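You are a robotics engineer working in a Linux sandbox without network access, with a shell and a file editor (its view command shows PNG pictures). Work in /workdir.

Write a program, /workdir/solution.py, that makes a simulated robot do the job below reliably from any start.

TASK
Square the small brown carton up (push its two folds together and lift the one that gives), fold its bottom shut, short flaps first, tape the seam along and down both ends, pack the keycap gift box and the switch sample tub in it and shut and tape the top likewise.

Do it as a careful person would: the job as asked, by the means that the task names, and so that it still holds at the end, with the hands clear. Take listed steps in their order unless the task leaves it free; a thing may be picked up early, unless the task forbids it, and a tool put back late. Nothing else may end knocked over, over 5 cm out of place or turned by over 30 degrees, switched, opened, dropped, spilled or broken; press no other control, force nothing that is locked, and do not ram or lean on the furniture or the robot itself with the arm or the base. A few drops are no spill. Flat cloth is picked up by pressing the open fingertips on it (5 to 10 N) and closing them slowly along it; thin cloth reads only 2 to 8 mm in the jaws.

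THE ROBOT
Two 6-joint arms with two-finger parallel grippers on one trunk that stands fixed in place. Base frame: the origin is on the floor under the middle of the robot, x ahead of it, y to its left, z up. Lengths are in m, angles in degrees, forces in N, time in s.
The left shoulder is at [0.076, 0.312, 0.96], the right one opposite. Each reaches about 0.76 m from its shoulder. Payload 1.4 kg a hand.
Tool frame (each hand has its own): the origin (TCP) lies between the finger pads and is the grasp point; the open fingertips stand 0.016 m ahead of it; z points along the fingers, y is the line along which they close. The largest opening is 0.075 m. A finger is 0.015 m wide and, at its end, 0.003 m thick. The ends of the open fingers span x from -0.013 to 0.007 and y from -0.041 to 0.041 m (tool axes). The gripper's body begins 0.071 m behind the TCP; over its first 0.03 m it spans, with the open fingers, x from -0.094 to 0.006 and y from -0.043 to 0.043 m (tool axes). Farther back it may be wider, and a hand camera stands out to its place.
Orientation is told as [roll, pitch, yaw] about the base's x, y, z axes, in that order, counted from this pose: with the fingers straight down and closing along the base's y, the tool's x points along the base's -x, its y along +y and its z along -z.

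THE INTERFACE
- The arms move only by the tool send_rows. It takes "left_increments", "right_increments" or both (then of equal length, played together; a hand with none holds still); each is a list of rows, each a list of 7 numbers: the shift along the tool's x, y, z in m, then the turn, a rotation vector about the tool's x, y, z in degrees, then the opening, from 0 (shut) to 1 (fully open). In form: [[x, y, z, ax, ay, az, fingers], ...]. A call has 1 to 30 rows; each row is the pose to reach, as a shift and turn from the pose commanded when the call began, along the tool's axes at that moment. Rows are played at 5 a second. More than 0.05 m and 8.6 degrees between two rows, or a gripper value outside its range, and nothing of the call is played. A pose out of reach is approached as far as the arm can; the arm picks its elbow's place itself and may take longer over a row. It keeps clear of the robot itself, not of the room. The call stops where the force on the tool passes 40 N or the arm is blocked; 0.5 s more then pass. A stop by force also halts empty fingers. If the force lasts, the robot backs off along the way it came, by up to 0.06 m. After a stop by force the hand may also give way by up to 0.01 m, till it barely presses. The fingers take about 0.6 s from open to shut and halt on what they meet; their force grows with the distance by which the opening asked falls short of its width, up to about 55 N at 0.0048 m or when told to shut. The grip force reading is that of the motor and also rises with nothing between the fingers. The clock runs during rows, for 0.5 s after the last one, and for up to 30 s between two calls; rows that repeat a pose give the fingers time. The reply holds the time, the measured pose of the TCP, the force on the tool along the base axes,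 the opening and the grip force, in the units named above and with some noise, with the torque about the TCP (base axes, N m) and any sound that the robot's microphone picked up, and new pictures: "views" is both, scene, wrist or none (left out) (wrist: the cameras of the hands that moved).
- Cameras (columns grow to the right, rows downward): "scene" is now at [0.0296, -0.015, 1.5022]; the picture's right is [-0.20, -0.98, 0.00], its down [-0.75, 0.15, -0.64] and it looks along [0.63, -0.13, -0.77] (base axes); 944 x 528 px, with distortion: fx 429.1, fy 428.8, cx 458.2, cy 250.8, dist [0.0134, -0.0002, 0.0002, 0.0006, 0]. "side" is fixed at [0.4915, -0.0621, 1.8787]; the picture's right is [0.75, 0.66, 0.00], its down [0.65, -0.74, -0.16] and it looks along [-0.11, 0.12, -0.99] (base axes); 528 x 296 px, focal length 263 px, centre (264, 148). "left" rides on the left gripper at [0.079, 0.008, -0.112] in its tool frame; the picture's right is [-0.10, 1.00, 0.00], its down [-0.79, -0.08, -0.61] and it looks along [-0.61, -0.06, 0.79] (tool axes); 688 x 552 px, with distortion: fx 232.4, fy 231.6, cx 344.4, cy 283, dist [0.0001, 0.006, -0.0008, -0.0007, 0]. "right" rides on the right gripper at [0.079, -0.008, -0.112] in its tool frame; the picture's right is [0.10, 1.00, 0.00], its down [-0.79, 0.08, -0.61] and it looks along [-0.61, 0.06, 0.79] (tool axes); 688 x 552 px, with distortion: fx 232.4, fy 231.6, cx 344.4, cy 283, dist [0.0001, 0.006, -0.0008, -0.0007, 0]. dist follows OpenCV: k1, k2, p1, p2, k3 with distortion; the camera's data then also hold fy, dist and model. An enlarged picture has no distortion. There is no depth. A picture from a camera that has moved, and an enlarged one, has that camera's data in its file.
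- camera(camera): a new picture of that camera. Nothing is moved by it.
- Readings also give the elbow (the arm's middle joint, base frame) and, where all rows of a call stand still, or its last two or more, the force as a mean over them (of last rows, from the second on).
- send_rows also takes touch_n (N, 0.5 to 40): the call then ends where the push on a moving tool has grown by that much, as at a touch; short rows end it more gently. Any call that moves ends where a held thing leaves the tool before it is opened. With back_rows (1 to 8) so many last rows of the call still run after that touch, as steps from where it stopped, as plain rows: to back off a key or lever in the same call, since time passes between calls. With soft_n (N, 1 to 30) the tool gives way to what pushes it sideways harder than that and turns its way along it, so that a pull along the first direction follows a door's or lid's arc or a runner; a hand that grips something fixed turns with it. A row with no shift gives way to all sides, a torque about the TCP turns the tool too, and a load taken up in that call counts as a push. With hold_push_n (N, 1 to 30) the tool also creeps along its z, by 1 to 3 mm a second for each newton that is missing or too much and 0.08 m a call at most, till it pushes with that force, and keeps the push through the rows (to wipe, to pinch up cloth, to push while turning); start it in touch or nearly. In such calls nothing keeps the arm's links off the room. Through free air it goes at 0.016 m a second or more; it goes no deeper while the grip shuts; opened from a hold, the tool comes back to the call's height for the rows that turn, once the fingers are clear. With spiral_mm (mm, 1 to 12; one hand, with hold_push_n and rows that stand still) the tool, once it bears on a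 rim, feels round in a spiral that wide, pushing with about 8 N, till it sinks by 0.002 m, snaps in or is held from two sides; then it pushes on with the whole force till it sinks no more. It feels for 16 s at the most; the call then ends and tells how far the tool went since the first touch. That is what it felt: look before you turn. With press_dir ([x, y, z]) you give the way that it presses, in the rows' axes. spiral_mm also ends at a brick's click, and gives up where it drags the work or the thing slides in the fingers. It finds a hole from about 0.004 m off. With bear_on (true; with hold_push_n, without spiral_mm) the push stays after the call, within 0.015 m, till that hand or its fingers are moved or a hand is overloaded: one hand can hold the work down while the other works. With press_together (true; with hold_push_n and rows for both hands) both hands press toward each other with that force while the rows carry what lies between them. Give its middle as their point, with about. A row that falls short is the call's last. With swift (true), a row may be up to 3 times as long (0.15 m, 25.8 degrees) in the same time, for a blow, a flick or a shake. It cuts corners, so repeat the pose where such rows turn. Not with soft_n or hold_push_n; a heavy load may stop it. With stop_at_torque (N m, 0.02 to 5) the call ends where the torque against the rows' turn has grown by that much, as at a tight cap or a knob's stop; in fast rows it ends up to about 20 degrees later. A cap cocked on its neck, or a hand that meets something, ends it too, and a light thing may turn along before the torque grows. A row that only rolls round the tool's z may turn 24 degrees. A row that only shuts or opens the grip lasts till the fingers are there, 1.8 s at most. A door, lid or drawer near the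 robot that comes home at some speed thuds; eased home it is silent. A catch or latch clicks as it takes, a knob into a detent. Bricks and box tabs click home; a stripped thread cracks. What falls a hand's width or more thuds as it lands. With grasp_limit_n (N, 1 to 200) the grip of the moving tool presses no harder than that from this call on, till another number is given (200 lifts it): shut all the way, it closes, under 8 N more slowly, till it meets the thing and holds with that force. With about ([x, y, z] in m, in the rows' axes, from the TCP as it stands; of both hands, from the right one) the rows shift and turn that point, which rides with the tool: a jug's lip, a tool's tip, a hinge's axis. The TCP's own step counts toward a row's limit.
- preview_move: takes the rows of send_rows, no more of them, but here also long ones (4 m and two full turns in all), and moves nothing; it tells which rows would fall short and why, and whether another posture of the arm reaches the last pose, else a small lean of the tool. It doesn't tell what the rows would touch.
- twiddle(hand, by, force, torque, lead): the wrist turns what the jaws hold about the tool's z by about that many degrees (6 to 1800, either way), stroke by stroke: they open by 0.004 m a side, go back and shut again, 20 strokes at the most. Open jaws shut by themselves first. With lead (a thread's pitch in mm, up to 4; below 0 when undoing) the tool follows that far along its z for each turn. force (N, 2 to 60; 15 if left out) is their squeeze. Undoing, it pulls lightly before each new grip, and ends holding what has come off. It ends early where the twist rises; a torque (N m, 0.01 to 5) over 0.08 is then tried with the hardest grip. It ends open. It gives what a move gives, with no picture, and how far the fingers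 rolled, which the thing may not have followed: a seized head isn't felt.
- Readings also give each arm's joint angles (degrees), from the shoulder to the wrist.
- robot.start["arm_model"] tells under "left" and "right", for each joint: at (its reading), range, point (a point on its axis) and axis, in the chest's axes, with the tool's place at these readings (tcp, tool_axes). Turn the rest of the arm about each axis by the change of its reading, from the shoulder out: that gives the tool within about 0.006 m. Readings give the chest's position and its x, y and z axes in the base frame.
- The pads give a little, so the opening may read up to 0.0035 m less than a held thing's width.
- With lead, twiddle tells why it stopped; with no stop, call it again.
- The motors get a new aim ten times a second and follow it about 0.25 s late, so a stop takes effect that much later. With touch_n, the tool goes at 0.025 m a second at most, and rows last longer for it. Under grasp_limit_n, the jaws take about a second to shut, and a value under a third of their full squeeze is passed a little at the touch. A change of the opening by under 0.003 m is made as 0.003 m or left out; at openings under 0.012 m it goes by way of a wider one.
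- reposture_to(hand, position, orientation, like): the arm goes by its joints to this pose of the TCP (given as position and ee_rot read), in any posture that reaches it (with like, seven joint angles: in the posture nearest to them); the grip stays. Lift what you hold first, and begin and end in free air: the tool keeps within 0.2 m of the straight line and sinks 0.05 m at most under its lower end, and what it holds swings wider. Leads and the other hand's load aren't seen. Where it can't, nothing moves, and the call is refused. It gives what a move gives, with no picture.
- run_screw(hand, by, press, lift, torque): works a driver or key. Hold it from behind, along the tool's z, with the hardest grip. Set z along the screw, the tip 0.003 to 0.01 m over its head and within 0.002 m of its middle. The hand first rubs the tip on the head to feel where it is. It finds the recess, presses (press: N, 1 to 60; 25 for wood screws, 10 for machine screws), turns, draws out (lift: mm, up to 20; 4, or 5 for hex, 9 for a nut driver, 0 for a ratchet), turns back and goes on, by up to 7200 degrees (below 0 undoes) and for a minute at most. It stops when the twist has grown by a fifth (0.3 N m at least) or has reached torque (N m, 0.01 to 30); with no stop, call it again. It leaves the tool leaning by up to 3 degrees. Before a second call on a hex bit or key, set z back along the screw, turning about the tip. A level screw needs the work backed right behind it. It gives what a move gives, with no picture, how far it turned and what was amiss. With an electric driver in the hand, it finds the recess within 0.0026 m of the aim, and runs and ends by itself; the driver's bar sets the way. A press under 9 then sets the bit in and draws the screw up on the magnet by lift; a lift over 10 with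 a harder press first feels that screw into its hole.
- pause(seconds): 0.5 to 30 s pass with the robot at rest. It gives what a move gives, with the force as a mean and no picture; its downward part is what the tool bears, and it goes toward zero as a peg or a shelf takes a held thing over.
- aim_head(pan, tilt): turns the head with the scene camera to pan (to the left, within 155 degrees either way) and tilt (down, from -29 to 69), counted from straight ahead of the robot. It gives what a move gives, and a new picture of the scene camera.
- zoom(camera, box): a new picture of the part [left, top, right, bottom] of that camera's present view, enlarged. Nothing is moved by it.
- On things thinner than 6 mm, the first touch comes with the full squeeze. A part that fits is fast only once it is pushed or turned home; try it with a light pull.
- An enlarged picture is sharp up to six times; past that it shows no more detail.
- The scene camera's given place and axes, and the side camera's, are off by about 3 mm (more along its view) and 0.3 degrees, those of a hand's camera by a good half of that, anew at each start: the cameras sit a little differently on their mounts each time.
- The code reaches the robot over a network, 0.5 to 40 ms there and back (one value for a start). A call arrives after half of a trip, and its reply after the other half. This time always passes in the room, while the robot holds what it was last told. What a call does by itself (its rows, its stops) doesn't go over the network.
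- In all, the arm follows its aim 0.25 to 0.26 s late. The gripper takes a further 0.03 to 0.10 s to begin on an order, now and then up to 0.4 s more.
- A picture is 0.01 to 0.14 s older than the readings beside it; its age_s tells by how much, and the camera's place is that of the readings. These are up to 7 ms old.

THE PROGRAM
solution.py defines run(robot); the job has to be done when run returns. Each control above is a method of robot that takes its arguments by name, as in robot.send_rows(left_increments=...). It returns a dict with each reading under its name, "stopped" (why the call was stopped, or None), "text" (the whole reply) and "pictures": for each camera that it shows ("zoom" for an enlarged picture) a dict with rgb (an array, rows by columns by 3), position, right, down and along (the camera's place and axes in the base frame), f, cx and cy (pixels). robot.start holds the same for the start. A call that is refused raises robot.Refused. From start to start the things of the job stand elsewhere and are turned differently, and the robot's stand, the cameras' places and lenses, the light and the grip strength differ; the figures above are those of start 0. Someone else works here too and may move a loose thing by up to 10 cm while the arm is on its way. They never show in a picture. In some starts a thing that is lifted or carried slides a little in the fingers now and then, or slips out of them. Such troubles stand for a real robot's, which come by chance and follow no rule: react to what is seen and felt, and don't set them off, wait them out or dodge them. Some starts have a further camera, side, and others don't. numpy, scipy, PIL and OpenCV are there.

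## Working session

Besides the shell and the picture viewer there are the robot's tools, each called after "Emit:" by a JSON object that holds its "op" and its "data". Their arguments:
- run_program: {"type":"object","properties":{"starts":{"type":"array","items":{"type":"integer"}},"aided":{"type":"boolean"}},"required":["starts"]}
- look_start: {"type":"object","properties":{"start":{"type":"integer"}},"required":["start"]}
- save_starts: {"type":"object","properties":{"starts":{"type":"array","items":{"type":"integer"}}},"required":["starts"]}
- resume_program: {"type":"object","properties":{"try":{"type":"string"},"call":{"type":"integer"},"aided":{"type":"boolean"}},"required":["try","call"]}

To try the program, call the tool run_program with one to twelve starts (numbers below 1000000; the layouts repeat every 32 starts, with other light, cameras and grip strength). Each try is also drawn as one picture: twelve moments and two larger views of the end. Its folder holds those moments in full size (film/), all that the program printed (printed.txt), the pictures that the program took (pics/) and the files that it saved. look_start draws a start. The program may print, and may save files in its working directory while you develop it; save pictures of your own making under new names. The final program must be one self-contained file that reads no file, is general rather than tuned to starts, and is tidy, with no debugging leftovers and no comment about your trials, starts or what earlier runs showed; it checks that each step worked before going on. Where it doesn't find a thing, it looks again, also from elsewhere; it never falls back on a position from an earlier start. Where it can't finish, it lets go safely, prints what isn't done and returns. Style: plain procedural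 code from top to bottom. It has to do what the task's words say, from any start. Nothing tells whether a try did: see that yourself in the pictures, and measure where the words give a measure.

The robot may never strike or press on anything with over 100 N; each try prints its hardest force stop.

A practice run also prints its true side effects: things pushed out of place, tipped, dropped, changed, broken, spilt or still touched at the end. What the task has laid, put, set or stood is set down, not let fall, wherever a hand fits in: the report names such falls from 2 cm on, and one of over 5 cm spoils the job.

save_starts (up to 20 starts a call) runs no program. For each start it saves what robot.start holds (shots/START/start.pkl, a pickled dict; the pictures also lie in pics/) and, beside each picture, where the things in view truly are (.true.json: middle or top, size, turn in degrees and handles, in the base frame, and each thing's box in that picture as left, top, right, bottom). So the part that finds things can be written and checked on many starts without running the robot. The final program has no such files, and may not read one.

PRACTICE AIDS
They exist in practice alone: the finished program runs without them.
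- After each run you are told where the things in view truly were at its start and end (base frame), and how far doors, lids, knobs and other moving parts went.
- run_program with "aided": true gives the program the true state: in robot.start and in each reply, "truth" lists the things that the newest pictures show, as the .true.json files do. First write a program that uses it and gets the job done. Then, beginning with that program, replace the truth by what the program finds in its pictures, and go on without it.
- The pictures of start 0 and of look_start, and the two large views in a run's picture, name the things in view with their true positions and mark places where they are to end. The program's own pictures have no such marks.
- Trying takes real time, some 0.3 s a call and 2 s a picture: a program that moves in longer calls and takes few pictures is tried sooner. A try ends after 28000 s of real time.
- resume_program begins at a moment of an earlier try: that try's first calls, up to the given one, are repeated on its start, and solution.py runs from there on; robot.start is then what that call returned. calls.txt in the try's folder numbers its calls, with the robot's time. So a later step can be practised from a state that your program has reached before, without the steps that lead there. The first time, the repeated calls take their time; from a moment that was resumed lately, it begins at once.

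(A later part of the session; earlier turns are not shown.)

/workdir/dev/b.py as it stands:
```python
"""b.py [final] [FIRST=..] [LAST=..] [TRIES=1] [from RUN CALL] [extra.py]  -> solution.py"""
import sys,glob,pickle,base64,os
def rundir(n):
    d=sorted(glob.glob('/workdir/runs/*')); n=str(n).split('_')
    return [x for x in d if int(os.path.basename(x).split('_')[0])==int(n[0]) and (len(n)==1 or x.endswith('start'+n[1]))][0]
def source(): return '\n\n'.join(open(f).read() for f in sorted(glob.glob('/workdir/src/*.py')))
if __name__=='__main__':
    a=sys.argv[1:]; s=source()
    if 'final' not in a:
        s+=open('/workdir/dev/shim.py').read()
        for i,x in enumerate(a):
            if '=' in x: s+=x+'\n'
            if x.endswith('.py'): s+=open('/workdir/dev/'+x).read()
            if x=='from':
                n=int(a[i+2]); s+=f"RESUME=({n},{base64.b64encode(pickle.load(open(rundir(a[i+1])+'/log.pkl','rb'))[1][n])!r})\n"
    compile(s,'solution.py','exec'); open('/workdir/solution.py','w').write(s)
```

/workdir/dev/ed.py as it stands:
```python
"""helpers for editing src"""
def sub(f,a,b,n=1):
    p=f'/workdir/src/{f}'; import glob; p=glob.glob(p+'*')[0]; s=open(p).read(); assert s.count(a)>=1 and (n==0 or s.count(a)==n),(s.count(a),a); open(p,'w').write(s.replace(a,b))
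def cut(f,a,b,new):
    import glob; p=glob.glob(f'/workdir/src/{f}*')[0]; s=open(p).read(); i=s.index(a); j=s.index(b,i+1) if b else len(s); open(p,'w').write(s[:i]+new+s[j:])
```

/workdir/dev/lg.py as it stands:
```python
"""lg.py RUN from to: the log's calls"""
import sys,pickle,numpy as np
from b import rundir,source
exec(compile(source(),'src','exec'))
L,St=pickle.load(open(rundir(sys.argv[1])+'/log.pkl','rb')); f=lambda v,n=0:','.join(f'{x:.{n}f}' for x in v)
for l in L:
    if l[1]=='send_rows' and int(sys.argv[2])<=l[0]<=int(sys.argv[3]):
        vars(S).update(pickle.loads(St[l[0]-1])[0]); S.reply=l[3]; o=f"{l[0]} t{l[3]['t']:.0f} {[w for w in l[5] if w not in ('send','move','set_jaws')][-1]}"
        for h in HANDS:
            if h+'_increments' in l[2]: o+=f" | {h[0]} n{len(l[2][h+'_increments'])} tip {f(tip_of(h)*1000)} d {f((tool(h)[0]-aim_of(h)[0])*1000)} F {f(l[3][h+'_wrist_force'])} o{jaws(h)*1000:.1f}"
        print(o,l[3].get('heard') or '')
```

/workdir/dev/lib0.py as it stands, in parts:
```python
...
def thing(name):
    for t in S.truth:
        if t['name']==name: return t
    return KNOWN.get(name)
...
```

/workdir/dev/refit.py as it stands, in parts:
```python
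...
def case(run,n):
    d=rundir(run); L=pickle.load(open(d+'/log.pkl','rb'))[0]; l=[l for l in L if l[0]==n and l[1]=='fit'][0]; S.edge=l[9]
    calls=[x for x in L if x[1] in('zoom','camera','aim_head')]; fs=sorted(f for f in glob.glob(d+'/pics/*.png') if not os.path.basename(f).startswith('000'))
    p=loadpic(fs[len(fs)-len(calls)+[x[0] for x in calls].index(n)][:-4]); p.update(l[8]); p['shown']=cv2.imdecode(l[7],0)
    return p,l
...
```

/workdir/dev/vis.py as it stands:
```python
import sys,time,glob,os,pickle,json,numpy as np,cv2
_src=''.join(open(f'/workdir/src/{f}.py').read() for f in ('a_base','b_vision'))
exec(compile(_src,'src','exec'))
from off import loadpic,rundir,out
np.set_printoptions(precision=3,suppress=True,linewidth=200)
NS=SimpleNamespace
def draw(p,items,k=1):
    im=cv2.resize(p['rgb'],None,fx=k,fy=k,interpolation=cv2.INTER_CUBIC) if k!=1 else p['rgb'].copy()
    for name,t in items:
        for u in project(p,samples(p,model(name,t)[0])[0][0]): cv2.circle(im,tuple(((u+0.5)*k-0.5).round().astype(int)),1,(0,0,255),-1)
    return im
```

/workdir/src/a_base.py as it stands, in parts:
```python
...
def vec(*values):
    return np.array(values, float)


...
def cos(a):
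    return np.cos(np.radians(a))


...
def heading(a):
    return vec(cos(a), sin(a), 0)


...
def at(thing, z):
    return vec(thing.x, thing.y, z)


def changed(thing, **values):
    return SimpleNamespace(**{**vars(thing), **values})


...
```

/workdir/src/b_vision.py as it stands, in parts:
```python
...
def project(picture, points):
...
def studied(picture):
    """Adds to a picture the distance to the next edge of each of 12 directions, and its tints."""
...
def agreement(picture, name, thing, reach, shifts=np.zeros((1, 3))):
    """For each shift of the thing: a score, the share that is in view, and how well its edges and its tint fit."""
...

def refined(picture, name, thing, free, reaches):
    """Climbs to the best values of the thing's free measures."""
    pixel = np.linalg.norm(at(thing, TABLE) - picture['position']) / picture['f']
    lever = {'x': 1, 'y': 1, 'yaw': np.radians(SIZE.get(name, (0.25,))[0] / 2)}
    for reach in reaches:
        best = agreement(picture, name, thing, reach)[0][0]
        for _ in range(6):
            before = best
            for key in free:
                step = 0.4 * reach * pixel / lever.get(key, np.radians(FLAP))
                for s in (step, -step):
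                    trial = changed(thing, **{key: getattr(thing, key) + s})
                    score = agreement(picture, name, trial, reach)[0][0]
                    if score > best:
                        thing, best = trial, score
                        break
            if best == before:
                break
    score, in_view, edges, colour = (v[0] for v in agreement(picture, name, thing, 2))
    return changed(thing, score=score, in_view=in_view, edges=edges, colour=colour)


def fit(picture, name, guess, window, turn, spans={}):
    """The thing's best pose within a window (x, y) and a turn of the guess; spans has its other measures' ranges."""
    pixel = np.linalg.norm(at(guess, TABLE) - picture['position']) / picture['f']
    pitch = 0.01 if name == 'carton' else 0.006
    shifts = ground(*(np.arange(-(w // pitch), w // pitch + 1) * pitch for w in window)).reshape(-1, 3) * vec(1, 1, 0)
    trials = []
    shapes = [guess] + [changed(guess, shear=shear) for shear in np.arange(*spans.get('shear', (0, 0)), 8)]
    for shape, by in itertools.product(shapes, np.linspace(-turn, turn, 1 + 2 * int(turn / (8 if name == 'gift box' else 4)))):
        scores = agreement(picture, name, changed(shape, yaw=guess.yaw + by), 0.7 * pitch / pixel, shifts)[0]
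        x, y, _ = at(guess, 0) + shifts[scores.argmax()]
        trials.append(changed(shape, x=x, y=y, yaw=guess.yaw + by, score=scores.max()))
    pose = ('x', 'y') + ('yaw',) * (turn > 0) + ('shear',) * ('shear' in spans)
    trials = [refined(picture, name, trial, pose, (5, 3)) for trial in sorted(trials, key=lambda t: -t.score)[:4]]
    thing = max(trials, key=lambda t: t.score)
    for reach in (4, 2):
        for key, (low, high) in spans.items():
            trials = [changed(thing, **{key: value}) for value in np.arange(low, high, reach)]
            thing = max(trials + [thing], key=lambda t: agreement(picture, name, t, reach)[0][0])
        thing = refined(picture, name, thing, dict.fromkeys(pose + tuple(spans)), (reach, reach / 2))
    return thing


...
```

Emit:
{"op": "run_program", "data": {"starts": [18,3,0,7], "aided": true}}

```text
start 18: the program ran to its end; ended at 189 s after 99 calls; force stops 0; side effects: none; picture: runs/062_start18/film.png
truly, at the start (base frame, m): small brown carton middle [0.476, -0.118, 0.742], turned -89.0 degrees; keycap gift box middle [0.51, 0.196, 0.758], turned -162.0 degrees; small brown carton inside top [0.431, -0.119, 0.818], turned -89.0 degrees; switch sample tub middle [0.338, 0.175, 0.761], turned 173.0 degrees; small brown carton front bottom flap middle [0.387, -0.119, 0.742], turned to 0.0 degrees (shut 90.0, open 0.0); small brown carton left bottom flap middle [0.39, -0.084, 0.748], turned to 0.0 degrees (shut 90.0, open 0.0); small brown carton back bottom flap middle [0.389, -0.269, 0.751], turned to 0.0 degrees (shut 90.0, open 0.0); small brown carton left wall middle [0.475, -0.083, 0.748], turned to 2.0 degrees (shut 90.0, open 0.0); small brown carton back wall middle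 [0.478, -0.268, 0.751], turned to 178.0 degrees (shut 90.0, open 0.0); small brown carton left top flap middle [0.56, -0.082, 0.748], turned to 0.0 degrees (shut 90.0, open 0.0); small brown carton front top flap middle [0.565, -0.117, 0.742], turned to 0.0 degrees (shut 90.0, open 0.0); small brown carton back top flap middle [0.567, -0.267, 0.751], turned to 0.0 degrees (shut 90.0, open 0.0); folded green t-shirt middle [0.436, 0.514, 0.77], turned -89.0 degrees; folded green t-shirt middle [0.433, 0.505, 0.75], turned -91.0 degrees; macro pad leaflet middle [0.721, -0.2, 0.873], turned 90.0 degrees; teal tape gun middle [0.554, -0.506, 0.769], turned 3.0 degrees
truly, at the end (base frame, m): small brown carton middle [0.439, -0.074, 0.742], turned -90.0 degrees; keycap gift box middle [0.367, 0.266, 0.758], turned -180.0 degrees; small brown carton inside top [0.395, -0.075, 0.818], turned -90.0 degrees; switch sample tub middle [0.489, 0.267, 0.761], turned 173.0 degrees; folded green t-shirt middle [0.436, 0.514, 0.77], turned -89.0 degrees; small brown carton right bottom flap middle [0.355, -0.188, 0.818], turned to -0.0 degrees (shut 90.0, open 0.0); folded green t-shirt middle [0.433, 0.505, 0.75], turned -91.0 degrees; small brown carton right wall middle [0.44, -0.188, 0.819], turned to 88.9 degrees (shut 90.0, open 0.0); small brown carton back bottom flap middle [0.35, -0.078, 0.895], turned to 0.0 degrees (shut 90.0, open 0.0); small brown carton right top flap middle [0.525, -0.187, 0.818], turned to -0.0 degrees (shut 90.0, open 0.0); teal tape gun middle [0.554, -0.506, 0.769], turned 3.0 degrees; small brown carton back wall middle [0.439, -0.077, 0.895], turned to 91.1 degrees (shut 90.0, open 0.0); small brown carton back top flap middle [0.528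, -0.076, 0.895], turned to 0.0 degrees (shut 90.0, open 0.0); small brown carton left bottom flap middle [0.353, 0.035, 0.819], turned to 0.0 degrees (shut 90.0, open 0.0); small brown carton front bottom flap middle [0.35, -0.075, 0.742], turned to 0.2 degrees (shut 90.0, open 0.0)
truly, parts that move: small brown carton front bottom flap turns from 90 (shut) to 0 (open) degrees: 0 at the start, 0 to 0.2 on the way, 0.2 at the end; small brown carton left bottom flap turns from 90 (shut) to 0 (open) degrees: 0 at the start, 0 to 0 on the way, 0 at the end; small brown carton back bottom flap turns from 90 (shut) to 0 (open) degrees: 0 at the start, 0 to 0 on the way, 0 at the end; small brown carton left wall turns from 90 (shut) to 0 (open) degrees: 2 at the start, 2 to 135 on the way, 88.9 at the end; small brown carton back wall turns from 90 (shut) to 0 (open) degrees: 178 at the start, 45 to 178 on the way, 91.1 at the end; small brown carton left top flap turns from 90 (shut) to 0 (open) degrees: 0 at the start, 0 to 0 on the way, 0 at the end; small brown carton front top flap turns from 90 (shut) to 0 (open) degrees: 0 at the start, 0 to 0 on the way, 0 at the end; small brown carton back top flap turns from 90 (shut) to 0 (open) degrees: 0 at the start, 0 to 0 on the way, 0 at the end
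== 0 [0] t0 looking round
[4] carton 476,-197 y1 v1.00 e.71 c.94
[4] gift box 509,193 y18 v1.00 e.93 c.71 T 510,196,758 y-162
[4] tub 338,172 y0 v1.01 e.96 c.85 T 338,175,761 y173
[4] gun 553,-507 y3 v1.00 e.92 c.84
[39] carton 476,-197 y1 v1.00 e.51 c.90 T 477,-193,742 y1 Kw=178 lw=2
left [ 0.1  0.4  0.1 -1.5  0.   0.1 -4.7 -1.4  2.9  1.  -0.  -3.2  0.4 -0.2] 0.77
right [ -0.6   0.3   0.    1.6  -2.2   5.9   7.5 -10.    0.2   2.4  -1.   -2.1  -0.4  -0.5] 0.78
== 1 [39] t64 making room
[40] gift box 508,193 y18 v1.00 e.92 c.71 T 510,196,758 y-162
[42] w gift box 509,196 y18 v.59 e.91 c.83 T 510,196,758 y-162
[51] w gift box 366,265 y0 v.59 e.93 c.90 T 367,266,758 y-180
[52] tub 338,172 y0 v1.01 e.91 c.93 T 338,175,761 y173
[54] w tub 335,174 y0 v.62 e.85 c.92 T 338,175,761 y173
[63] w tub 485,267 y0 v.56 e.66 c.91 T 489,267,761 y173
== 2 [64] t103 squaring the carton up
[65] carton 478,-197 y1 s1 v1.00 e.55 c.93 T 477,-193,742 y1 Kw=178 lw=2
[68] carton 478,-197 y1 v.79 e.54 c.92 T 477,-193,742 y1 Kw=178 lw=2
[74] carton 443,-169 y1 v1.00 e.56 c.90 T 442,-165,742 y1 Kw=178 lw=2
[77] carton 443,-169 y1 v1.00 e.53 c.91 T 442,-165,742 y1 Kw=178 lw=2
[82] carton 440,-148 y0 s31 v.99 e.59 c.87 T 441,-144,742 y1 Kw=149 lw=31
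[85] carton 442,-158 y1 s16 v1.00 e.58 c.88 T 443,-154,742 y1 Kw=164 lw=16
[99] carton 439,-77 y1 s87 v1.00 e.60 c.82 T 439,-75,742 y0 Kw=91 lw=89 rw=89
EXC Trouble('the carton is not square') ['square_up:1023', 'check:38']

start 3: the program ran to its end; ended at 99 s after 49 calls; force stops 0; side effects: none; picture: runs/062_start3/film.png
truly, at the start (base frame, m): small brown carton middle [0.407, -0.033, 0.742], turned -95.0 degrees; keycap gift box middle [0.382, 0.204, 0.758], turned -169.0 degrees; small brown carton inside top [0.363, -0.029, 0.818], turned -95.0 degrees; switch sample tub middle [0.513, 0.301, 0.761], turned 41.0 degrees; folded green t-shirt middle [0.386, 0.564, 0.77], turned -89.0 degrees; folded green t-shirt middle [0.383, 0.555, 0.75], turned -91.0 degrees; teal tape gun middle [0.473, -0.458, 0.769], turned -2.0 degrees; small brown carton right bottom flap middle [0.306, -0.21, 0.744], turned to -0.0 degrees (shut 90.0, open 0.0); small brown carton right wall middle [0.391, -0.218, 0.744], turned to 2.0 degrees (shut 90.0, open 0.0); small brown carton back bottom flap middle [0.306, -0.175, 0.751], turned to 0.0 degrees (shut 90.0, open 0.0); small brown carton back wall middle [0.394, -0.183, 0.751], turned to 178.0 degrees (shut 90.0, open 0.0); small brown carton back top flap middle [0.483, -0.19, 0.751], turned to 0.0 degrees (shut 90.0, open 0.0)
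truly, at the end (base frame, m): small brown carton middle [0.408, -0.041, 0.742], turned -95.0 degrees; keycap gift box middle [0.382, 0.204, 0.758], turned -169.0 degrees; small brown carton inside top [0.363, -0.037, 0.818], turned -95.0 degrees; switch sample tub middle [0.513, 0.301, 0.761], turned 41.0 degrees; small brown carton left wall middle [0.411, -0.006, 0.748], turned to 2.0 degrees (shut 90.0, open 0.0); small brown carton back wall middle [0.394, -0.19, 0.751], turned to 178.0 degrees (shut 90.0, open 0.0); small brown carton left top flap middle [0.496, -0.014, 0.748], turned to 0.0 degrees (shut 90.0, open 0.0); small brown carton left bottom flap middle [0.327, 0.002, 0.748], turned to 0.0 degrees (shut 90.0, open 0.0); small brown carton right bottom flap middle [0.306, -0.217, 0.744], turned to -0.0 degrees (shut 90.0, open 0.0); small brown carton back top flap middle [0.482, -0.199, 0.751], turned to 0.0 degrees (shut 90.0, open 0.0); small brown carton back bottom flap middle [0.305, -0.182, 0.751], turned to 0.0 degrees (shut 90.0, open 0.0); small brown carton front top flap middle [0.496, -0.049, 0.742], turned to 0.0 degrees (shut 90.0, open 0.0); small brown carton front bottom flap middle [0.319, -0.033, 0.742], turned to 0.0 degrees (shut 90.0, open 0.0); teal tape gun middle [0.473, -0.458, 0.769], turned -2.0 degrees; macro pad leaflet middle [0.671, -0.15, 0.873], turned 90.0 degrees; pad keycap middle [0.808, 0.101, 0.746], turned 87.0 degrees
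truly, parts that move: small brown carton right bottom flap turns from 90 (shut) to 0 (open) degrees: -0 at the start, -0 to -0 on the way, -0 at the end; small brown carton right wall turns from 90 (shut) to 0 (open) degrees: 2 at the start, 2 to 2 on the way, 2 at the end; small brown carton back bottom flap turns from 90 (shut) to 0 (open) degrees: 0 at the start, 0 to 0 on the way, 0 at the end; small brown carton back wall turns from 90 (shut) to 0 (open) degrees: 178 at the start, 178 to 178 on the way, 178 at the end; small brown carton back top flap turns from 90 (shut) to 0 (open) degrees: 0 at the start, 0 to 0 on the way, 0 at the end; small brown carton left wall turns from 90 (shut) to 0 (open) degrees: 2 at the start, 2 to 2 on the way, 2 at the end; small brown carton left bottom flap turns from 90 (shut) to 0 (open) degrees: 0 at the start, 0 to 0 on the way, 0 at the end; small brown carton front bottom flap turns from 90 (shut) to 0 (open) degrees: 0 at the start, 0 to 0 on the way, 0 at the end
== 0 [0] t0 looking round
[4] carton 403,-105 y-5 v1.00 e.66 c.93
[4] gift box 383,204 y12 v1.00 e.86 c.61 T 382,204,758 y-169
[4] tub 513,302 y0 v1.01 e.93 c.91 T 513,301,761 y41
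[4] gun 475,-449 y-2 v1.00 e.88 c.84 T 473,-458,769 y-2
[40] carton 403,-105 y-5 v1.00 e.58 c.91 T 400,-108,742 y-5 Kw=178 lw=2 rw=2
left [-0.4  0.6 -0.1  0.6 -0.6  0.4  4.6  3.2 -0.1 -2.   1.9  0.4  0.3 -0.4] 0.7
right [ 0.2 -0.3  0.8 -1.2 -0.2  0.8  2.2  1.2 -0.6  0.1  0.6 -0.8 -0.2 -0.2] 0.65
== 1 [40] t72 making room
== 2 [40] t72 squaring the carton up
[41] carton 404,-105 y-5 s2 v1.00 e.59 c.91 T 400,-108,742 y-5 Kw=178 lw=2 rw=2
[44] carton 403,-105 y-5 v1.00 e.55 c.88 T 400,-108,742 y-5 Kw=178 lw=2 rw=2
[49] carton 404,-113 y-5 s2 v.95 e.52 c.90 T 401,-116,742 y-5 Kw=178 lw=2 rw=2
EXC Trouble('the fold did not give') ['square_up:1017', 'crack_open:966', 'check:38']

start 0: the program ran to its end; ended at 199 s after 99 calls; force stops 0; side effects: none; picture: runs/062_start0/film.png
truly, at the start (base frame, m): small brown carton middle [0.525, -0.057, 0.742], turned -105.0 degrees; keycap gift box middle [0.503, 0.188, 0.758], turned -30.0 degrees; small brown carton inside top [0.482, -0.045, 0.818], turned -105.0 degrees; switch sample tub middle [0.381, 0.189, 0.761], turned 99.0 degrees; folded green t-shirt middle [0.486, 0.564, 0.77], turned -89.0 degrees; folded green t-shirt middle [0.483, 0.555, 0.75], turned -91.0 degrees; teal tape gun middle [0.527, -0.454, 0.769], turned 11.0 degrees; small brown carton right bottom flap middle [0.394, -0.213, 0.744], turned to -0.0 degrees (shut 90.0, open 0.0); small brown carton back bottom flap middle [0.399, -0.178, 0.751], turned to 0.0 degrees (shut 90.0, open 0.0); small brown carton back wall middle [0.485, -0.202, 0.751], turned to 178.0 degrees (shut 90.0, open 0.0); small brown carton right top flap middle [0.558, -0.258, 0.744], turned to -0.0 degrees (shut 90.0, open 0.0)
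truly, at the end (base frame, m): small brown carton middle [0.436, -0.044, 0.742], turned -89.0 degrees; keycap gift box middle [0.406, 0.264, 0.758], turned 1.0 degrees; small brown carton inside top [0.392, -0.045, 0.818], turned -89.0 degrees; switch sample tub middle [0.546, 0.263, 0.761], turned -5.0 degrees; small brown carton right bottom flap middle [0.354, -0.159, 0.818], turned to -0.0 degrees (shut 90.0, open 0.0); folded green t-shirt middle [0.486, 0.564, 0.77], turned -89.0 degrees; folded green t-shirt middle [0.483, 0.555, 0.75], turned -91.0 degrees; teal tape gun middle [0.527, -0.454, 0.769], turned 11.0 degrees; small brown carton right wall middle [0.439, -0.157, 0.819], turned to 88.4 degrees (shut 90.0, open 0.0); small brown carton back bottom flap middle [0.348, -0.05, 0.895], turned to 0.0 degrees (shut 90.0, open 0.0); small brown carton right top flap middle [0.524, -0.155, 0.818], turned to -0.0 degrees (shut 90.0, open 0.0); small brown carton left bottom flap middle [0.349, 0.064, 0.819], turned to 0.0 degrees (shut 90.0, open 0.0); small brown carton back wall middle [0.436, -0.047, 0.895], turned to 91.6 degrees (shut 90.0, open 0.0); small brown carton left wall middle [0.433, 0.066, 0.819], turned to 88.4 degrees (shut 90.0, open 0.0)
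truly, parts that move: small brown carton right bottom flap turns from 90 (shut) to 0 (open) degrees: -0 at the start, -0 to -0 on the way, -0 at the end; small brown carton back bottom flap turns from 90 (shut) to 0 (open) degrees: 0 at the start, 0 to 0 on the way, 0 at the end; small brown carton back wall turns from 90 (shut) to 0 (open) degrees: 178 at the start, 45 to 178 on the way, 91.6 at the end; small brown carton right top flap turns from 90 (shut) to 0 (open) degrees: -0 at the start, -0 to -0 on the way, -0 at the end; small brown carton left bottom flap turns from 90 (shut) to 0 (open) degrees: 0 at the start, 0 to 0 on the way, 0 at the end; small brown carton front bottom flap turns from 90 (shut) to 0 (open) degrees: 0 at the start, 0 to 0.6 on the way, 0.6 at the end; small brown carton left wall turns from 90 (shut) to 0 (open) degrees: 2 at the start, 2 to 135 on the way, 88.4 at the end; small brown carton left top flap turns from 90 (shut) to 0 (open) degrees: 0 at the start, 0 to 0 on the way, 0 at the end
== 0 [0] t0 looking round
[4] carton 508,-129 y-15 v1.00 e.53 c.94
[4] gift box 507,187 y-30 v1.00 e.93 c.63 T 503,188,758 y-30
[4] tub 385,189 y0 v1.01 e.92 c.92 T 381,189,761 y99
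[4] gun 527,-452 y11 v1.00 e.91 c.67
[39] carton 508,-129 y-15 v1.00 e.51 c.90 T 506,-129,742 y-15 Kw=178 lw=2 rw=2
left [  0.    0.4  -0.5  -3.5   0.1  -2.4 -13.4  -1.2  -1.   -2.7  -1.1   0.8   0.3  -0.5] 0.69
right [ 0.1  0.5 -0.1  1.4  1.6 -0.2  8.5  4.  -0.3 -0.8 -0.6 -2.5  0.1 -0.5] 0.75
== 1 [39] t70 making room
[40] tub 385,189 y0 v1.01 e.95 c.88 T 381,189,761 y99
[42] w tub 381,190 y0 v.62 e.88 c.92 T 381,189,761 y99
[51] w tub 548,267 y0 v.59 e.86 c.96 T 546,263,761 y-5
[52] gift box 507,187 y-30 v1.00 e.93 c.64 T 503,188,758 y-30
[54] w gift box 505,188 y-30 v.67 e.88 c.63 T 503,188,758 y-30
[63] w gift box 409,266 y1 v.64 e.85 c.69 T 406,264,758 y1
== 2 [64] t111 squaring the carton up
[65] carton 508,-129 y-15 s2 v1.00 e.51 c.91 T 506,-129,742 y-15 Kw=178 lw=2 rw=2
[68] carton 507,-129 y-16 v.86 e.52 c.90 T 506,-129,742 y-15 Kw=178 lw=2 rw=2
[74] carton 445,-135 y1 v1.00 e.52 c.94 T 441,-135,742 y1 Kw=178 lw=2 rw=2
[77] carton 445,-135 y1 v1.00 e.52 c.90 T 441,-135,742 y1 Kw=178 lw=2 rw=2
[82] carton 446,-113 y1 s30 v.99 e.52 c.86 T 442,-113,743 y1 t1 Kw=150 lw=30 rw=2
[85] carton 445,-123 y1 s15 v1.00 e.54 c.87 T 442,-123,742 y1 Kw=165 lw=15 rw=2
[99] carton 440,-41 y2 s85 v1.00 e.58 c.86 T 436,-46,742 y1 Kw=92 lw=88 rw=88
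EXC Trouble('the carton is not square') ['square_up:1023', 'check:38']

start 7: the program ran to its end; ended at 193 s after 101 calls; force stops 0; side effects: none; picture: runs/062_start7/film.png
truly, at the start (base frame, m): small brown carton middle [0.534, -0.09, 0.742], turned -104.0 degrees; keycap gift box middle [0.633, 0.107, 0.758], turned 120.0 degrees; small brown carton inside top [0.491, -0.079, 0.818], turned -104.0 degrees; switch sample tub middle [0.523, 0.134, 0.761], turned -35.0 degrees; small brown carton right bottom flap middle [0.406, -0.248, 0.744], turned to -0.0 degrees (shut 90.0, open 0.0); folded green t-shirt middle [0.536, 0.514, 0.77], turned -89.0 degrees; small brown carton back bottom flap middle [0.411, -0.213, 0.751], turned to 0.0 degrees (shut 90.0, open 0.0); folded green t-shirt middle [0.533, 0.505, 0.75], turned -91.0 degrees; small brown carton back wall middle [0.497, -0.235, 0.751], turned to 178.0 degrees (shut 90.0, open 0.0); teal tape gun middle [0.649, -0.515, 0.769], turned 4.0 degrees; small brown carton right top flap middle [0.571, -0.29, 0.744], turned to -0.0 degrees (shut 90.0, open 0.0); small brown carton back top flap middle [0.583, -0.257, 0.751], turned to 0.0 degrees (shut 90.0, open 0.0)
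truly, at the end (base frame, m): small brown carton middle [0.491, -0.072, 0.742], turned -92.0 degrees; keycap gift box middle [0.452, 0.261, 0.758], turned 179.0 degrees; small brown carton inside top [0.447, -0.071, 0.818], turned -92.0 degrees; switch sample tub middle [0.559, 0.261, 0.761], turned 10.0 degrees; small brown carton right bottom flap middle [0.403, -0.183, 0.818], turned to 0.0 degrees (shut 90.0, open 0.0); folded green t-shirt middle [0.536, 0.514, 0.77], turned -89.0 degrees; small brown carton right wall middle [0.488, -0.186, 0.819], turned to 88.9 degrees (shut 90.0, open 0.0); folded green t-shirt middle [0.533, 0.505, 0.75], turned -91.0 degrees; small brown carton back bottom flap middle [0.402, -0.072, 0.895], turned to 0.0 degrees (shut 90.0, open 0.0); small brown carton right top flap middle [0.573, -0.188, 0.818], turned to 0.0 degrees (shut 90.0, open 0.0); small brown carton back wall middle [0.491, -0.075, 0.895], turned to 91.1 degrees (shut 90.0, open 0.0); small brown carton left bottom flap middle [0.41, 0.041, 0.819], turned to 0.0 degrees (shut 90.0, open 0.0)
truly, parts that move: small brown carton right bottom flap turns from 90 (shut) to 0 (open) degrees: -0 at the start, -0 to -0 on the way, 0 at the end; small brown carton back bottom flap turns from 90 (shut) to 0 (open) degrees: 0 at the start, 0 to 0 on the way, 0 at the end; small brown carton back wall turns from 90 (shut) to 0 (open) degrees: 178 at the start, 45 to 178 on the way, 91.1 at the end; small brown carton right top flap turns from 90 (shut) to 0 (open) degrees: -0 at the start, -0 to -0 on the way, 0 at the end; small brown carton back top flap turns from 90 (shut) to 0 (open) degrees: 0 at the start, 0 to 0 on the way, 0 at the end; small brown carton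 left bottom flap turns from 90 (shut) to 0 (open) degrees: 0 at the start, 0 to 0 on the way, 0 at the end; small brown carton front bottom flap turns from 90 (shut) to 0 (open) degrees: 0 at the start, 0 to 0 on the way, 0 at the end; small brown carton left wall turns from 90 (shut) to 0 (open) degrees: 2 at the start, 2 to 135 on the way, 88.9 at the end
== 0 [0] t0 looking round
[4] carton 524,-159 y-14 v1.00 e.64 c.90
[4] gift box 643,112 y-59 v1.00 e.90 c.58 T 633,107,758 y120
[4] tub 532,138 y0 v1.01 e.91 c.82 T 523,134,761 y-35
[4] gun 660,-513 y3 v.94 e.93 c.82
[39] carton 526,-160 y-14 v1.00 e.47 c.88 T 516,-163,742 y-14 Kw=178 lw=2
left [-0.4  0.1  0.4  3.1 -0.8  3.6 23.   7.3 -0.8  1.7  0.  -0.9  0.2 -0.4] 0.55
right [-0.2 -0.2  0.2  4.  -0.6 -6.8 27.2  4.8 -4.6 -0.1 -1.4 -2.6 -0.5  0.1] 0.58
== 1 [39] t65 making room
[40] tub 532,138 y0 v1.01 e.93 c.86 T 523,134,761 y-35
[42] w tub 540,140 y0 v.44 e.82 c.87 T 523,134,761 y-35
[51] w tub 578,268 y0 v.47 e.85 c.98 T 559,261,761 y10
[52] gift box 641,111 y-60 v1.00 e.94 c.56 T 633,107,758 y120
[54] w gift box 652,108 y-60 v.82 e.72 c.77 T 633,107,758 y120
[56] w gift box 648,109 y-60 v.88 e.90 c.76 T 633,107,758 y120
[65] w gift box 460,265 y-1 v.85 e.91 c.73 T 452,261,758 y179
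== 2 [66] t107 squaring the carton up
[67] carton 525,-160 y-14 s3 v1.00 e.52 c.88 T 516,-163,742 y-14 Kw=178 lw=2
[70] carton 525,-160 y-14 v.87 e.52 c.85 T 516,-163,742 y-14 Kw=178 lw=2
[76] carton 501,-157 y-3 v1.00 e.50 c.88 T 492,-159,742 y-3 Kw=178 lw=2
[79] carton 500,-157 y-3 v1.00 e.47 c.88 T 492,-159,742 y-3 Kw=178 lw=2
[84] carton 502,-136 y-3 s32 v.99 e.49 c.82 T 494,-138,742 y-3 Kw=149 lw=31
[87] carton 501,-147 y-2 s17 v1.00 e.50 c.83 T 492,-149,742 y-2 Kw=164 lw=16
[101] carton 501,-66 y-2 s85 v1.00 e.55 c.83 T 491,-73,742 y-2 Kw=91 lw=89 rw=89
EXC Trouble('the carton is not square') ['square_up:1023', 'check:38']
```

```bash
cd /workdir/dev; python3 lg.py 62_3 42 49; python3 lg.py 62_18 75 99; python3 lg.py 62_0 75 84;  python3 lg.py 62_7 77 84; cat refit.py; python3 refit.py 62_18:99 62_0:99 62_7:101
```

```text
42 t84 travel | l n24 tip 420,84,791 d 1,-1,1 F 0,-0,2 o0.0 
43 t88 travel | r n17 tip 388,-309,792 d 1,1,2 F 3,-1,-1 o0.0 
45 t89 crack_open | l n2 tip 420,85,757 d -0,-0,2 F -1,-0,2 o0.0 | r n2 tip 388,-308,756 d 1,1,1 F -0,0,1 o0.0 
46 t91 crack_open | l n6 tip 419,91,736 d -2,-3,7 F -2,3,8 o0.0 | r n6 tip 388,-310,740 d 1,1,2 F -0,0,1 o0.0 
47 t97 crack_open | l n30 tip 425,74,737 d 2,-8,6 F 2,-1,4 o0.0 | r n30 tip 391,-245,813 d 0,1,-0 F 4,-1,-2 o0.0 
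48 t98 crack_open | l n4 tip 425,74,737 d 2,-8,6 F 2,-2,5 o0.0 | r n4 tip 392,-239,827 d -0,0,-0 F -0,-1,-2 o0.0 
75 t132 travel | l n14 tip 440,23,793 d -0,1,3 F -3,2,2 o0.2 
76 t134 travel | r n8 tip 446,-374,792 d -1,-0,2 F -5,0,0 o0.0 
78 t135 crack_open | l n2 tip 440,21,757 d 0,-0,2 F -0,0,2 o0.2 | r n2 tip 446,-374,757 d -1,0,2 F 0,0,1 o0.0 
79 t137 crack_open | l n6 tip 437,27,739 d -1,-5,11 F -3,5,12 o0.0 | r n6 tip 448,-376,739 d -0,-1,1 F -1,-0,2 o0.0 
80 t144 crack_open | l n30 tip 436,25,739 d -7,11,8 F 2,14,19 o0.0 | r n30 tip 442,-329,797 d 4,-27,-10 F -1,-9,-0 o0.0 
81 t145 crack_open | l n6 tip 436,26,739 d -5,6,10 F 0,12,17 o0.0 | r n6 tip 442,-320,819 d 1,-17,-7 F -1,-7,0 o0.0 
83 t151 crack_open | r n21 tip 444,-372,767 d -1,-1,1 F -0,-0,1 o0.0 
84 t152 crack_open | l n3 tip 441,29,779 d 1,-0,-1 F -3,0,-1 o0.2 | r n3 tip 444,-390,824 d -1,1,-1 F 0,-0,-1 o0.0 
86 t154 travel | l n1 tip 440,38,780 d 1,-0,-0 F 3,-1,-2 o0.2 
87 t155 travel | r n2 tip 443,-317,830 d -1,-1,0 F 5,-2,-1 o74.8 
88 t158 open_out | l n10 tip 438,36,739 d 1,-5,11 F -2,4,11 o0.0 | r n10 tip 443,-317,782 d -0,-0,2 F -0,1,1 o74.8 
89 t161 open_out | l n11 tip 437,34,739 d -3,4,10 F -1,11,17 o0.0 | r n11 tip 441,-286,784 d 1,-12,-2 F -4,-3,2 o75.0 
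90 t167 open_out | l n30 tip 437,35,740 d -1,2,6 F -2,8,11 o0.0 | r n30 tip 445,-165,895 d 3,-1,4 F 0,-4,5 o75.0 
91 t170 open_out | l n10 tip 437,35,740 d -1,1,9 F -0,8,10 o0.0 | r n10 tip 441,-111,881 d 5,4,6 F -1,-2,4 o75.0 
92 t172 open_out | l n7 tip 437,179,848 d -0,-1,-2 F -0,-1,-2 o0.2 
93 t175 open_out | r n15 tip 438,-66,842 d 3,5,13 F -5,-8,20 o74.8 
95 t184 open_out | r n23 tip 443,-194,890 d 1,2,0 F 1,0,1 o74.8 
96 t185 open_out | r n2 tip 442,-215,939 d -1,0,-1 F -4,-1,-2 o74.8 
97 t187 travel | l n9 tip 306,421,1003 d 3,0,-1 F 2,1,2 o0.2 
98 t189 travel | r n7 tip 302,-421,1004 d -1,-0,-0 F 3,-2,2 o74.8 
75 t141 travel | l n13 tip 442,57,790 d 0,2,-0 F -5,1,1 o0.3 
76 t144 travel | r n8 tip 449,-340,791 d 0,0,1 F -6,2,0 o0.0 
78 t145 crack_open | l n2 tip 442,56,756 d 1,0,1 F 2,-1,1 o0.3 | r n2 tip 449,-342,756 d 0,-1,1 F -0,0,1 o0.0 
79 t147 crack_open | l n6 tip 440,61,736 d -0,-4,8 F -0,2,8 o0.0 | r n6 tip 449,-341,739 d -0,0,1 F -0,1,1 o0.0 
80 t153 crack_open | l n30 tip 438,59,736 d -6,9,7 F 2,12,17 o0.0 | r n30 tip 444,-293,802 d 1,-20,-8 F 2,-7,0 o0.0 
81 t155 crack_open | l n5 tip 439,60,736 d -5,6,8 F 1,10,15 o0.0 | r n5 tip 445,-285,820 d 2,-16,-6 F -1,-5,-0 o0.0 
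83 t160 crack_open | r n21 tip 446,-338,767 d -1,-1,2 F -1,0,1 o0.0 
84 t162 crack_open | l n3 tip 441,63,779 d -1,-0,-1 F -3,0,-0 o0.3 | r n3 tip 446,-358,825 d -2,-0,-1 F -1,1,-2 o0.0 
77 t135 travel | l n15 tip 512,36,789 d 2,2,-1 F -1,1,1 o0.8 
78 t138 travel | r n9 tip 490,-362,793 d -2,-0,3 F -5,2,1 o0.0 
80 t139 crack_open | l n2 tip 512,36,754 d 1,2,-1 F -1,0,0 o0.8 | r n2 tip 493,-361,757 d 1,1,2 F -6,2,1 o0.0 
81 t141 crack_open | l n6 tip 509,40,738 d 0,-4,11 F -2,3,10 o0.8 | r n6 tip 494,-362,739 d 1,1,1 F -1,-0,1 o0.0 
82 t147 crack_open | l n30 tip 508,36,737 d -3,9,10 F 4,11,16 o0.0 | r n30 tip 491,-317,802 d 1,-24,-8 F -2,-9,-0 o0.0 
83 t149 crack_open | l n5 tip 508,37,738 d -2,7,11 F -1,10,15 o0.0 | r n5 tip 492,-309,820 d 0,-19,-6 F -4,-5,1 o0.0 
"""refit.py RUN CALL...: fits again offline with the present code and draws the result"""
from vis import *
from b import rundir
def case(run,n):
    d=rundir(run); L=pickle.load(open(d+'/log.pkl','rb'))[0]; l=[l for l in L if l[0]==n and l[1]=='fit'][0]; S.edge=l[9]
    calls=[x for x in L if x[1] in('zoom','camera','aim_head')]; fs=sorted(f for f in glob.glob(d+'/pics/*.png') if not os.path.basename(f).startswith('000'))
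    p=loadpic(fs[len(fs)-len(calls)+[x[0] for x in calls].index(n)][:-4]); p.update(l[8]); p['shown']=cv2.imdecode(l[7],0)
    return p,l
if __name__=='__main__':
    ims=[]
    for a in sys.argv[1:]:
        run,n=a.split(':'); p,l=case(run,int(n)); t0=time.time(); t=fit(studied(p),l[2],l[3],(0.115,0.115),{'tub':0,'gift box':88}.get(l[2],16),l[5])
        print(a,{k:round(float(v),3) for k,v in vars(t).items() if k not in('lying','sealed') and v},round(time.time()-t0,1))
        p['rgb']=(p['rgb']*(0.6+0.4*p['shown'][...,None])).astype(np.uint8); im=draw(p,[(l[2],t)]); u=project(p,at(t,0.8)).astype(int); h=220 if l[2]=='carton' else 150
        im=cv2.copyMakeBorder(im,400,400,400,400,0); u=np.clip(u,0,900)+400; ims.append(cv2.resize(im[u[1]-int(h*.8):u[1]+int(h*.8),u[0]-h:u[0]+h],(440,352)))
    while len(ims)%3 and len(ims)>3: ims.append(0*ims[0])
    out(np.vstack([np.hstack(ims[i:i+3]) for i in range(0,len(ims),3)]))
62_18:99 {'x': 0.439, 'y': -0.077, 'yaw': 1.348, 'shear': 86.557, 'score': 2031.148, 'in_view': 1.0, 'edges': 0.599, 'colour': 0.825} 2.9
62_0:99 {'x': 0.44, 'y': -0.041, 'yaw': 1.732, 'shear': 84.841, 'score': 1911.249, 'in_view': 1.0, 'edges': 0.585, 'colour': 0.856} 2.8
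62_7:101 {'x': 0.501, 'y': -0.066, 'yaw': -1.76, 'shear': 84.875, 'score': 1856.349, 'in_view': 1.0, 'edges': 0.554, 'colour': 0.827} 2.9
```

View /workdir/tmp/m.jpg

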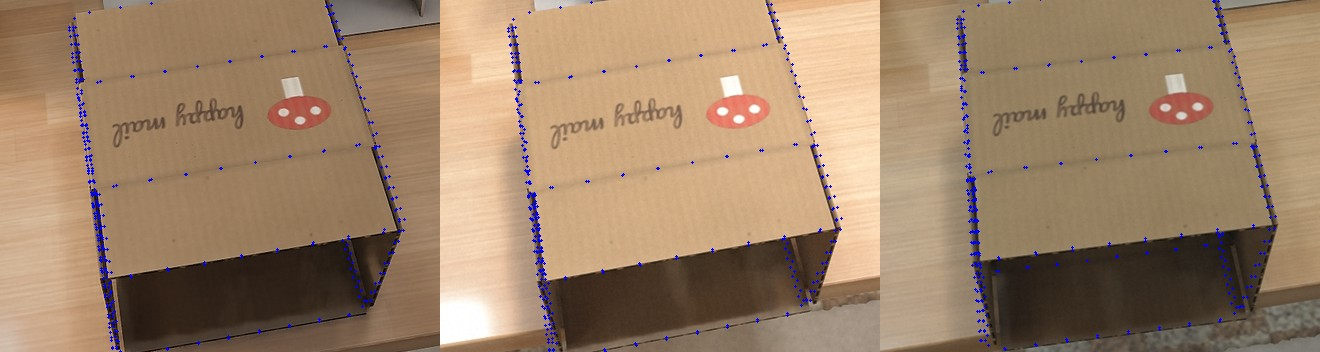

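```bash
cd /workdir; ls runs/062_start3 runs/062_start3/film; cat dev/vis.py dev/mont.py
```

```text
runs/062_start3:
calls.txt
film
film.png
log.pkl
pics
printed.txt
solution.py

runs/062_start3/film:
00_0s.png
01_6s.png
02_23s.png
03_28s.png
04_34s.png
05_41s.png
06_56s.png
07_62s.png
08_71s.png
09_84s.png
10_97s.png
11_99s.png
import sys,time,glob,os,pickle,json,numpy as np,cv2
_src=''.join(open(f'/workdir/src/{f}.py').read() for f in ('a_base','b_vision'))
exec(compile(_src,'src','exec'))
from off import loadpic,rundir,out
np.set_printoptions(precision=3,suppress=True,linewidth=200)
NS=SimpleNamespace
def draw(p,items,k=1):
    im=cv2.resize(p['rgb'],None,fx=k,fy=k,interpolation=cv2.INTER_CUBIC) if k!=1 else p['rgb'].copy()
    for name,t in items:
        for u in project(p,samples(p,model(name,t)[0])[0][0]): cv2.circle(im,tuple(((u+0.5)*k-0.5).round().astype(int)),1,(0,0,255),-1)
    return im
import sys,glob,os
from PIL import Image, ImageDraw
# usage: mont.py run|last cols width pattern...
run=sys.argv[1]
d=sorted(glob.glob('/workdir/runs/*'),key=lambda s:int(os.path.basename(s).split('_')[0]))
n=run.split('_'); d=d[-1] if run=='last' else [x for x in d if int(os.path.basename(x).split('_')[0])==int(n[0]) and (len(n)==1 or x.endswith('start'+n[1]))][0]
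cols=int(sys.argv[2]); w=int(sys.argv[3]); fs=[]
for p in sys.argv[4:]:
    fs+=sorted(glob.glob(d+'/'+(p if '/' in p else 'pics/'+p+'*.png')))
ims=[Image.open(f).convert('RGB') for f in fs]
ims=[i.resize((w,int(i.height*w/i.width)),Image.LANCZOS) for i in ims]
rows=[ims[i:i+cols] for i in range(0,len(ims),cols)]
W=Image.new('RGB',(w*cols,sum(max(i.height for i in r) for r in rows))); y=0; k=0
for r in rows:
    for j,i in enumerate(r):
        D=ImageDraw.Draw(i); D.rectangle([0,0,90,12],fill=(0,0,0)); D.text((2,0),os.path.basename(fs[k])[:-4],fill=(255,255,0)); k+=1
        W.paste(i,(j*w,y))
    y+=max(i.height for i in r)
W.save('/workdir/tmp/m.jpg',quality=88); print(d,len(fs),W.size)
```

```bash
cd /workdir/dev; grep -n "def crack" -A32 st1.py | cut -c1-230; cat > x.py <<'EOF'
from ed import *
sub('b','''def refined(picture, name, thing, free, reaches):''','''def altered(thing, key, value):
    """The thing with one measure changed; the shear leaves the upper wall, which is best seen, in its place."""
    slide = 0.075 * (cos(value) - cos(thing.shear)) if key == 'shear' else 0
    x, y, _ = at(thing, 0) + slide * heading(thing.yaw + 90)
    return changed(thing, **{'x': x, 'y': y, key: value})


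def refined(picture, name, thing, free, reaches):''')
sub('b','trial = changed(thing, **{key: getattr(thing, key) + s})','trial = altered(thing, key, getattr(thing, key) + s)')
sub('b','trials = [changed(thing, **{key: value}) for','trials = [altered(thing, key, value) for')
EOF
python3 x.py; python3 refit.py 62_18:99 62_0:99 62_7:101 62_18:82 62_0:85 62_3:49
```

```text
7:def crack(cc,yaw):
8-    Y=rz(yaw+90); ex=Y@V(0,-1,0); A=V(cc[0],cc[1],TABLE)-0.11*ex
9-    RL=Y@rpy(-33,0,0); RR=Y@rpy(16,0,0); l=A-0.007*ex; r=A+0.39*ex
10-    L=lambda p,F=(0,0,0): tipload('left',p,RL,F); R=lambda p,F=(0,0,0): tipload('right',p,RR,F)
11-    both(jchain('left',[L(l+0.06*UP)]),jchain('right',[R(r+0.07*UP)]))
12-    both(chain('left',[L(l+0.015*UP)]),chain('right',[R(r+0.015*UP)]))
13-    both(chain('left',[L(l,-6*UP)],0.005),chain('right',[R(r,-1.5*UP)],0.005))
14-    zr=tipof('right')[2]-TABLE; r=r+(zr+0.0055)*UP; r1=r-0.026*ex; A=A-0.004*ex
15-    both(chain('left',[L(l,-12*UP+5*ex)],0.005),chain('right',[R(r),R(r1,-3*ex)],0.004))
16-    move('right',*R(r1+0.012*UP,-6*ex),step=0.005)
17-    both(chain('left',[L(l,-16*UP+15*ex)],0.005,2),chain('right',[R(r1+0.012*UP,-17*ex),R(r1+0.03*UP-0.003*ex,-17*ex)],0.005))
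18-    PL=[];PR=[]
19-    for th in np.arange(14,31,2):
20-        f=np.interp(th,[13,24],[17,8]); PR.append(R(onarc(A,ex,th,0.15,0)[0]+zr*UP,-f*ex)); PL.append(L(l,-(8+0.4*f)*UP+0.9*f*ex))
21-    both(PL,PR); tshow('30',A,ex); look()
22-    if theta()<10 and 'Fake' not in str(type(S.robot)): raise RuntimeError('did not give')
23-    PR=[R(onarc(A,ex,th,0.15,0)[0]+zr*UP,-np.interp(th,[30,55],[8,4])*ex) for th in np.arange(33,58,3)]
24-    play({'right':PR}); tshow('57',A,ex); look()
25-    PR=[R(onarc(A,ex,th,0.15,0)[0]+zr*UP+np.interp(th,[10,30],[0.03,0])*ex,-2*ex) for th in np.arange(52,7,-4)]
26-    play({'right':PR}); look('rest')
27-    return A,Y
28-def fork(A,Y,th,up=0.0,back=0.0,N=0.0,tau=15):
29-    ex=Y@V(0,-1,0); p=np.interp(th,[15,80],[3,20]); t=np.radians(tau); a=np.radians(max(th,90-tau)); g=0.075
30-    R=Y@rx(tau)@ry(-p)@R0; C=onarc(A,ex,th,0.15,0)[0]+0.0035*UP+0.003*np.sin(a)*ex
31-    low=C-(g*np.sin(t)-up)*(UP+ex/np.tan(a))+back*ex
32-    return tipload('right',low-g/2*(np.cos(t)*ex-np.sin(t)*UP),R,-np.interp(th,[15,45,70,110,130],[7,6,2,1.5,0])*ex*(back==0)-N*UP,1)
33-def fup(th): return np.interp(th,[17,40,60,95],[0.002,0.006,0.006,0.001])
34-def fN(th): return np.interp(th,[95,110,130],[0,4,3])
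35-def erect(A,Y,th0,shift=0.12,top=140):
36-    ex=Y@V(0,-1,0); RL=Y@rpy(-36,0,0)
37-    PL=[];PR=[]
38-    for th in np.linspace(th0,110,40):
39-        a=A+shift*np.interp(th,[25,75],[0,1])*ex; f=np.interp(th,[15,45,70],[7,6,2])
62_18:99 {'x': 0.439, 'y': -0.077, 'yaw': 1.158, 'shear': 86.33, 'score': 2016.72, 'in_view': 1.0, 'edges': 0.596, 'colour': 0.824} 2.9
62_0:99 {'x': 0.439, 'y': -0.042, 'yaw': 1.216, 'shear': 84.267, 'score': 1855.301, 'in_view': 1.0, 'edges': 0.575, 'colour': 0.854} 2.8
62_7:101 {'x': 0.501, 'y': -0.067, 'yaw': -1.535, 'shear': 84.86, 'score': 1903.794, 'in_view': 1.0, 'edges': 0.561, 'colour': 0.83} 2.8
62_18:82 {'x': 0.441, 'y': -0.148, 'yaw': 0.465, 'shear': 30.883, 'score': 1805.905, 'in_view': 0.986, 'edges': 0.582, 'colour': 0.876} 1.4
62_0:85 {'x': 0.445, 'y': -0.123, 'yaw': 1.004, 'shear': 14.845, 'score': 1562.506, 'in_view': 1.0, 'edges': 0.537, 'colour': 0.876} 1.7
62_3:49 {'x': 0.404, 'y': -0.113, 'yaw': -5.368, 'shear': 2.0, 'score': 1295.456, 'in_view': 0.95, 'edges': 0.519, 'colour': 0.899} 1.3
```

```bash
cd /workdir/dev; cat > t5.py <<'EOF'
from refit import *
ims=[]
for a in ['62_18:99','62_0:99','62_7:101']:
    run,n=a.split(':'); p,l=case(run,int(n)); q=studied(p); t=l[4]
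    for r in (4,2,1): print(a,r,[(s,int(agreement(q,'carton',altered(t,'shear',s),r)[0][0])) for s in range(80,97,2)])
    t=altered(t,'shear',89); im=draw(p,[('carton',t)],2); u=(2*project(p,at(t,0.8)-vec(0.09,0,0))).astype(int); im=cv2.copyMakeBorder(im,400,400,400,400,0); u+=400
    e=cv2.resize(np.uint8(255*(q['distance'].min(axis=2)==0)),None,fx=2,fy=2,interpolation=0); e=cv2.cvtColor(cv2.copyMakeBorder(e,400,400,400,400,0),cv2.COLOR_GRAY2BGR)
    ims.append(np.hstack([i[u[1]-200:u[1]+200,u[0]-380:u[0]+380] for i in (im,e)]))
out(np.vstack(ims[:2]))
EOF
python3 t5.py
```

```text
62_18:99 4 [(80, 1561), (82, 1738), (84, 2001), (86, 2705), (88, 2588), (90, 2086), (92, 1922), (94, 1731), (96, 1632)]
62_18:99 2 [(80, 994), (82, 1113), (84, 1321), (86, 1980), (88, 1895), (90, 1501), (92, 1377), (94, 1186), (96, 1123)]
62_18:99 1 [(80, 344), (82, 437), (84, 566), (86, 1029), (88, 963), (90, 770), (92, 674), (94, 552), (96, 497)]
62_0:99 4 [(80, 1681), (82, 1977), (84, 2436), (86, 2216), (88, 2135), (90, 2012), (92, 1868), (94, 1831), (96, 1763)]
62_0:99 2 [(80, 1054), (82, 1211), (84, 1661), (86, 1597), (88, 1574), (90, 1435), (92, 1273), (94, 1266), (96, 1205)]
62_0:99 1 [(80, 358), (82, 342), (84, 684), (86, 782), (88, 796), (90, 702), (92, 547), (94, 573), (96, 514)]
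62_7:101 4 [(80, 1749), (82, 2140), (84, 2567), (86, 2379), (88, 2290), (90, 2213), (92, 2142), (94, 1982), (96, 1903)]
62_7:101 2 [(80, 948), (82, 1217), (84, 1671), (86, 1619), (88, 1538), (90, 1447), (92, 1396), (94, 1230), (96, 1176)]
62_7:101 1 [(80, 108), (82, 240), (84, 660), (86, 709), (88, 645), (90, 604), (92, 563), (94, 427), (96, 369)]
```

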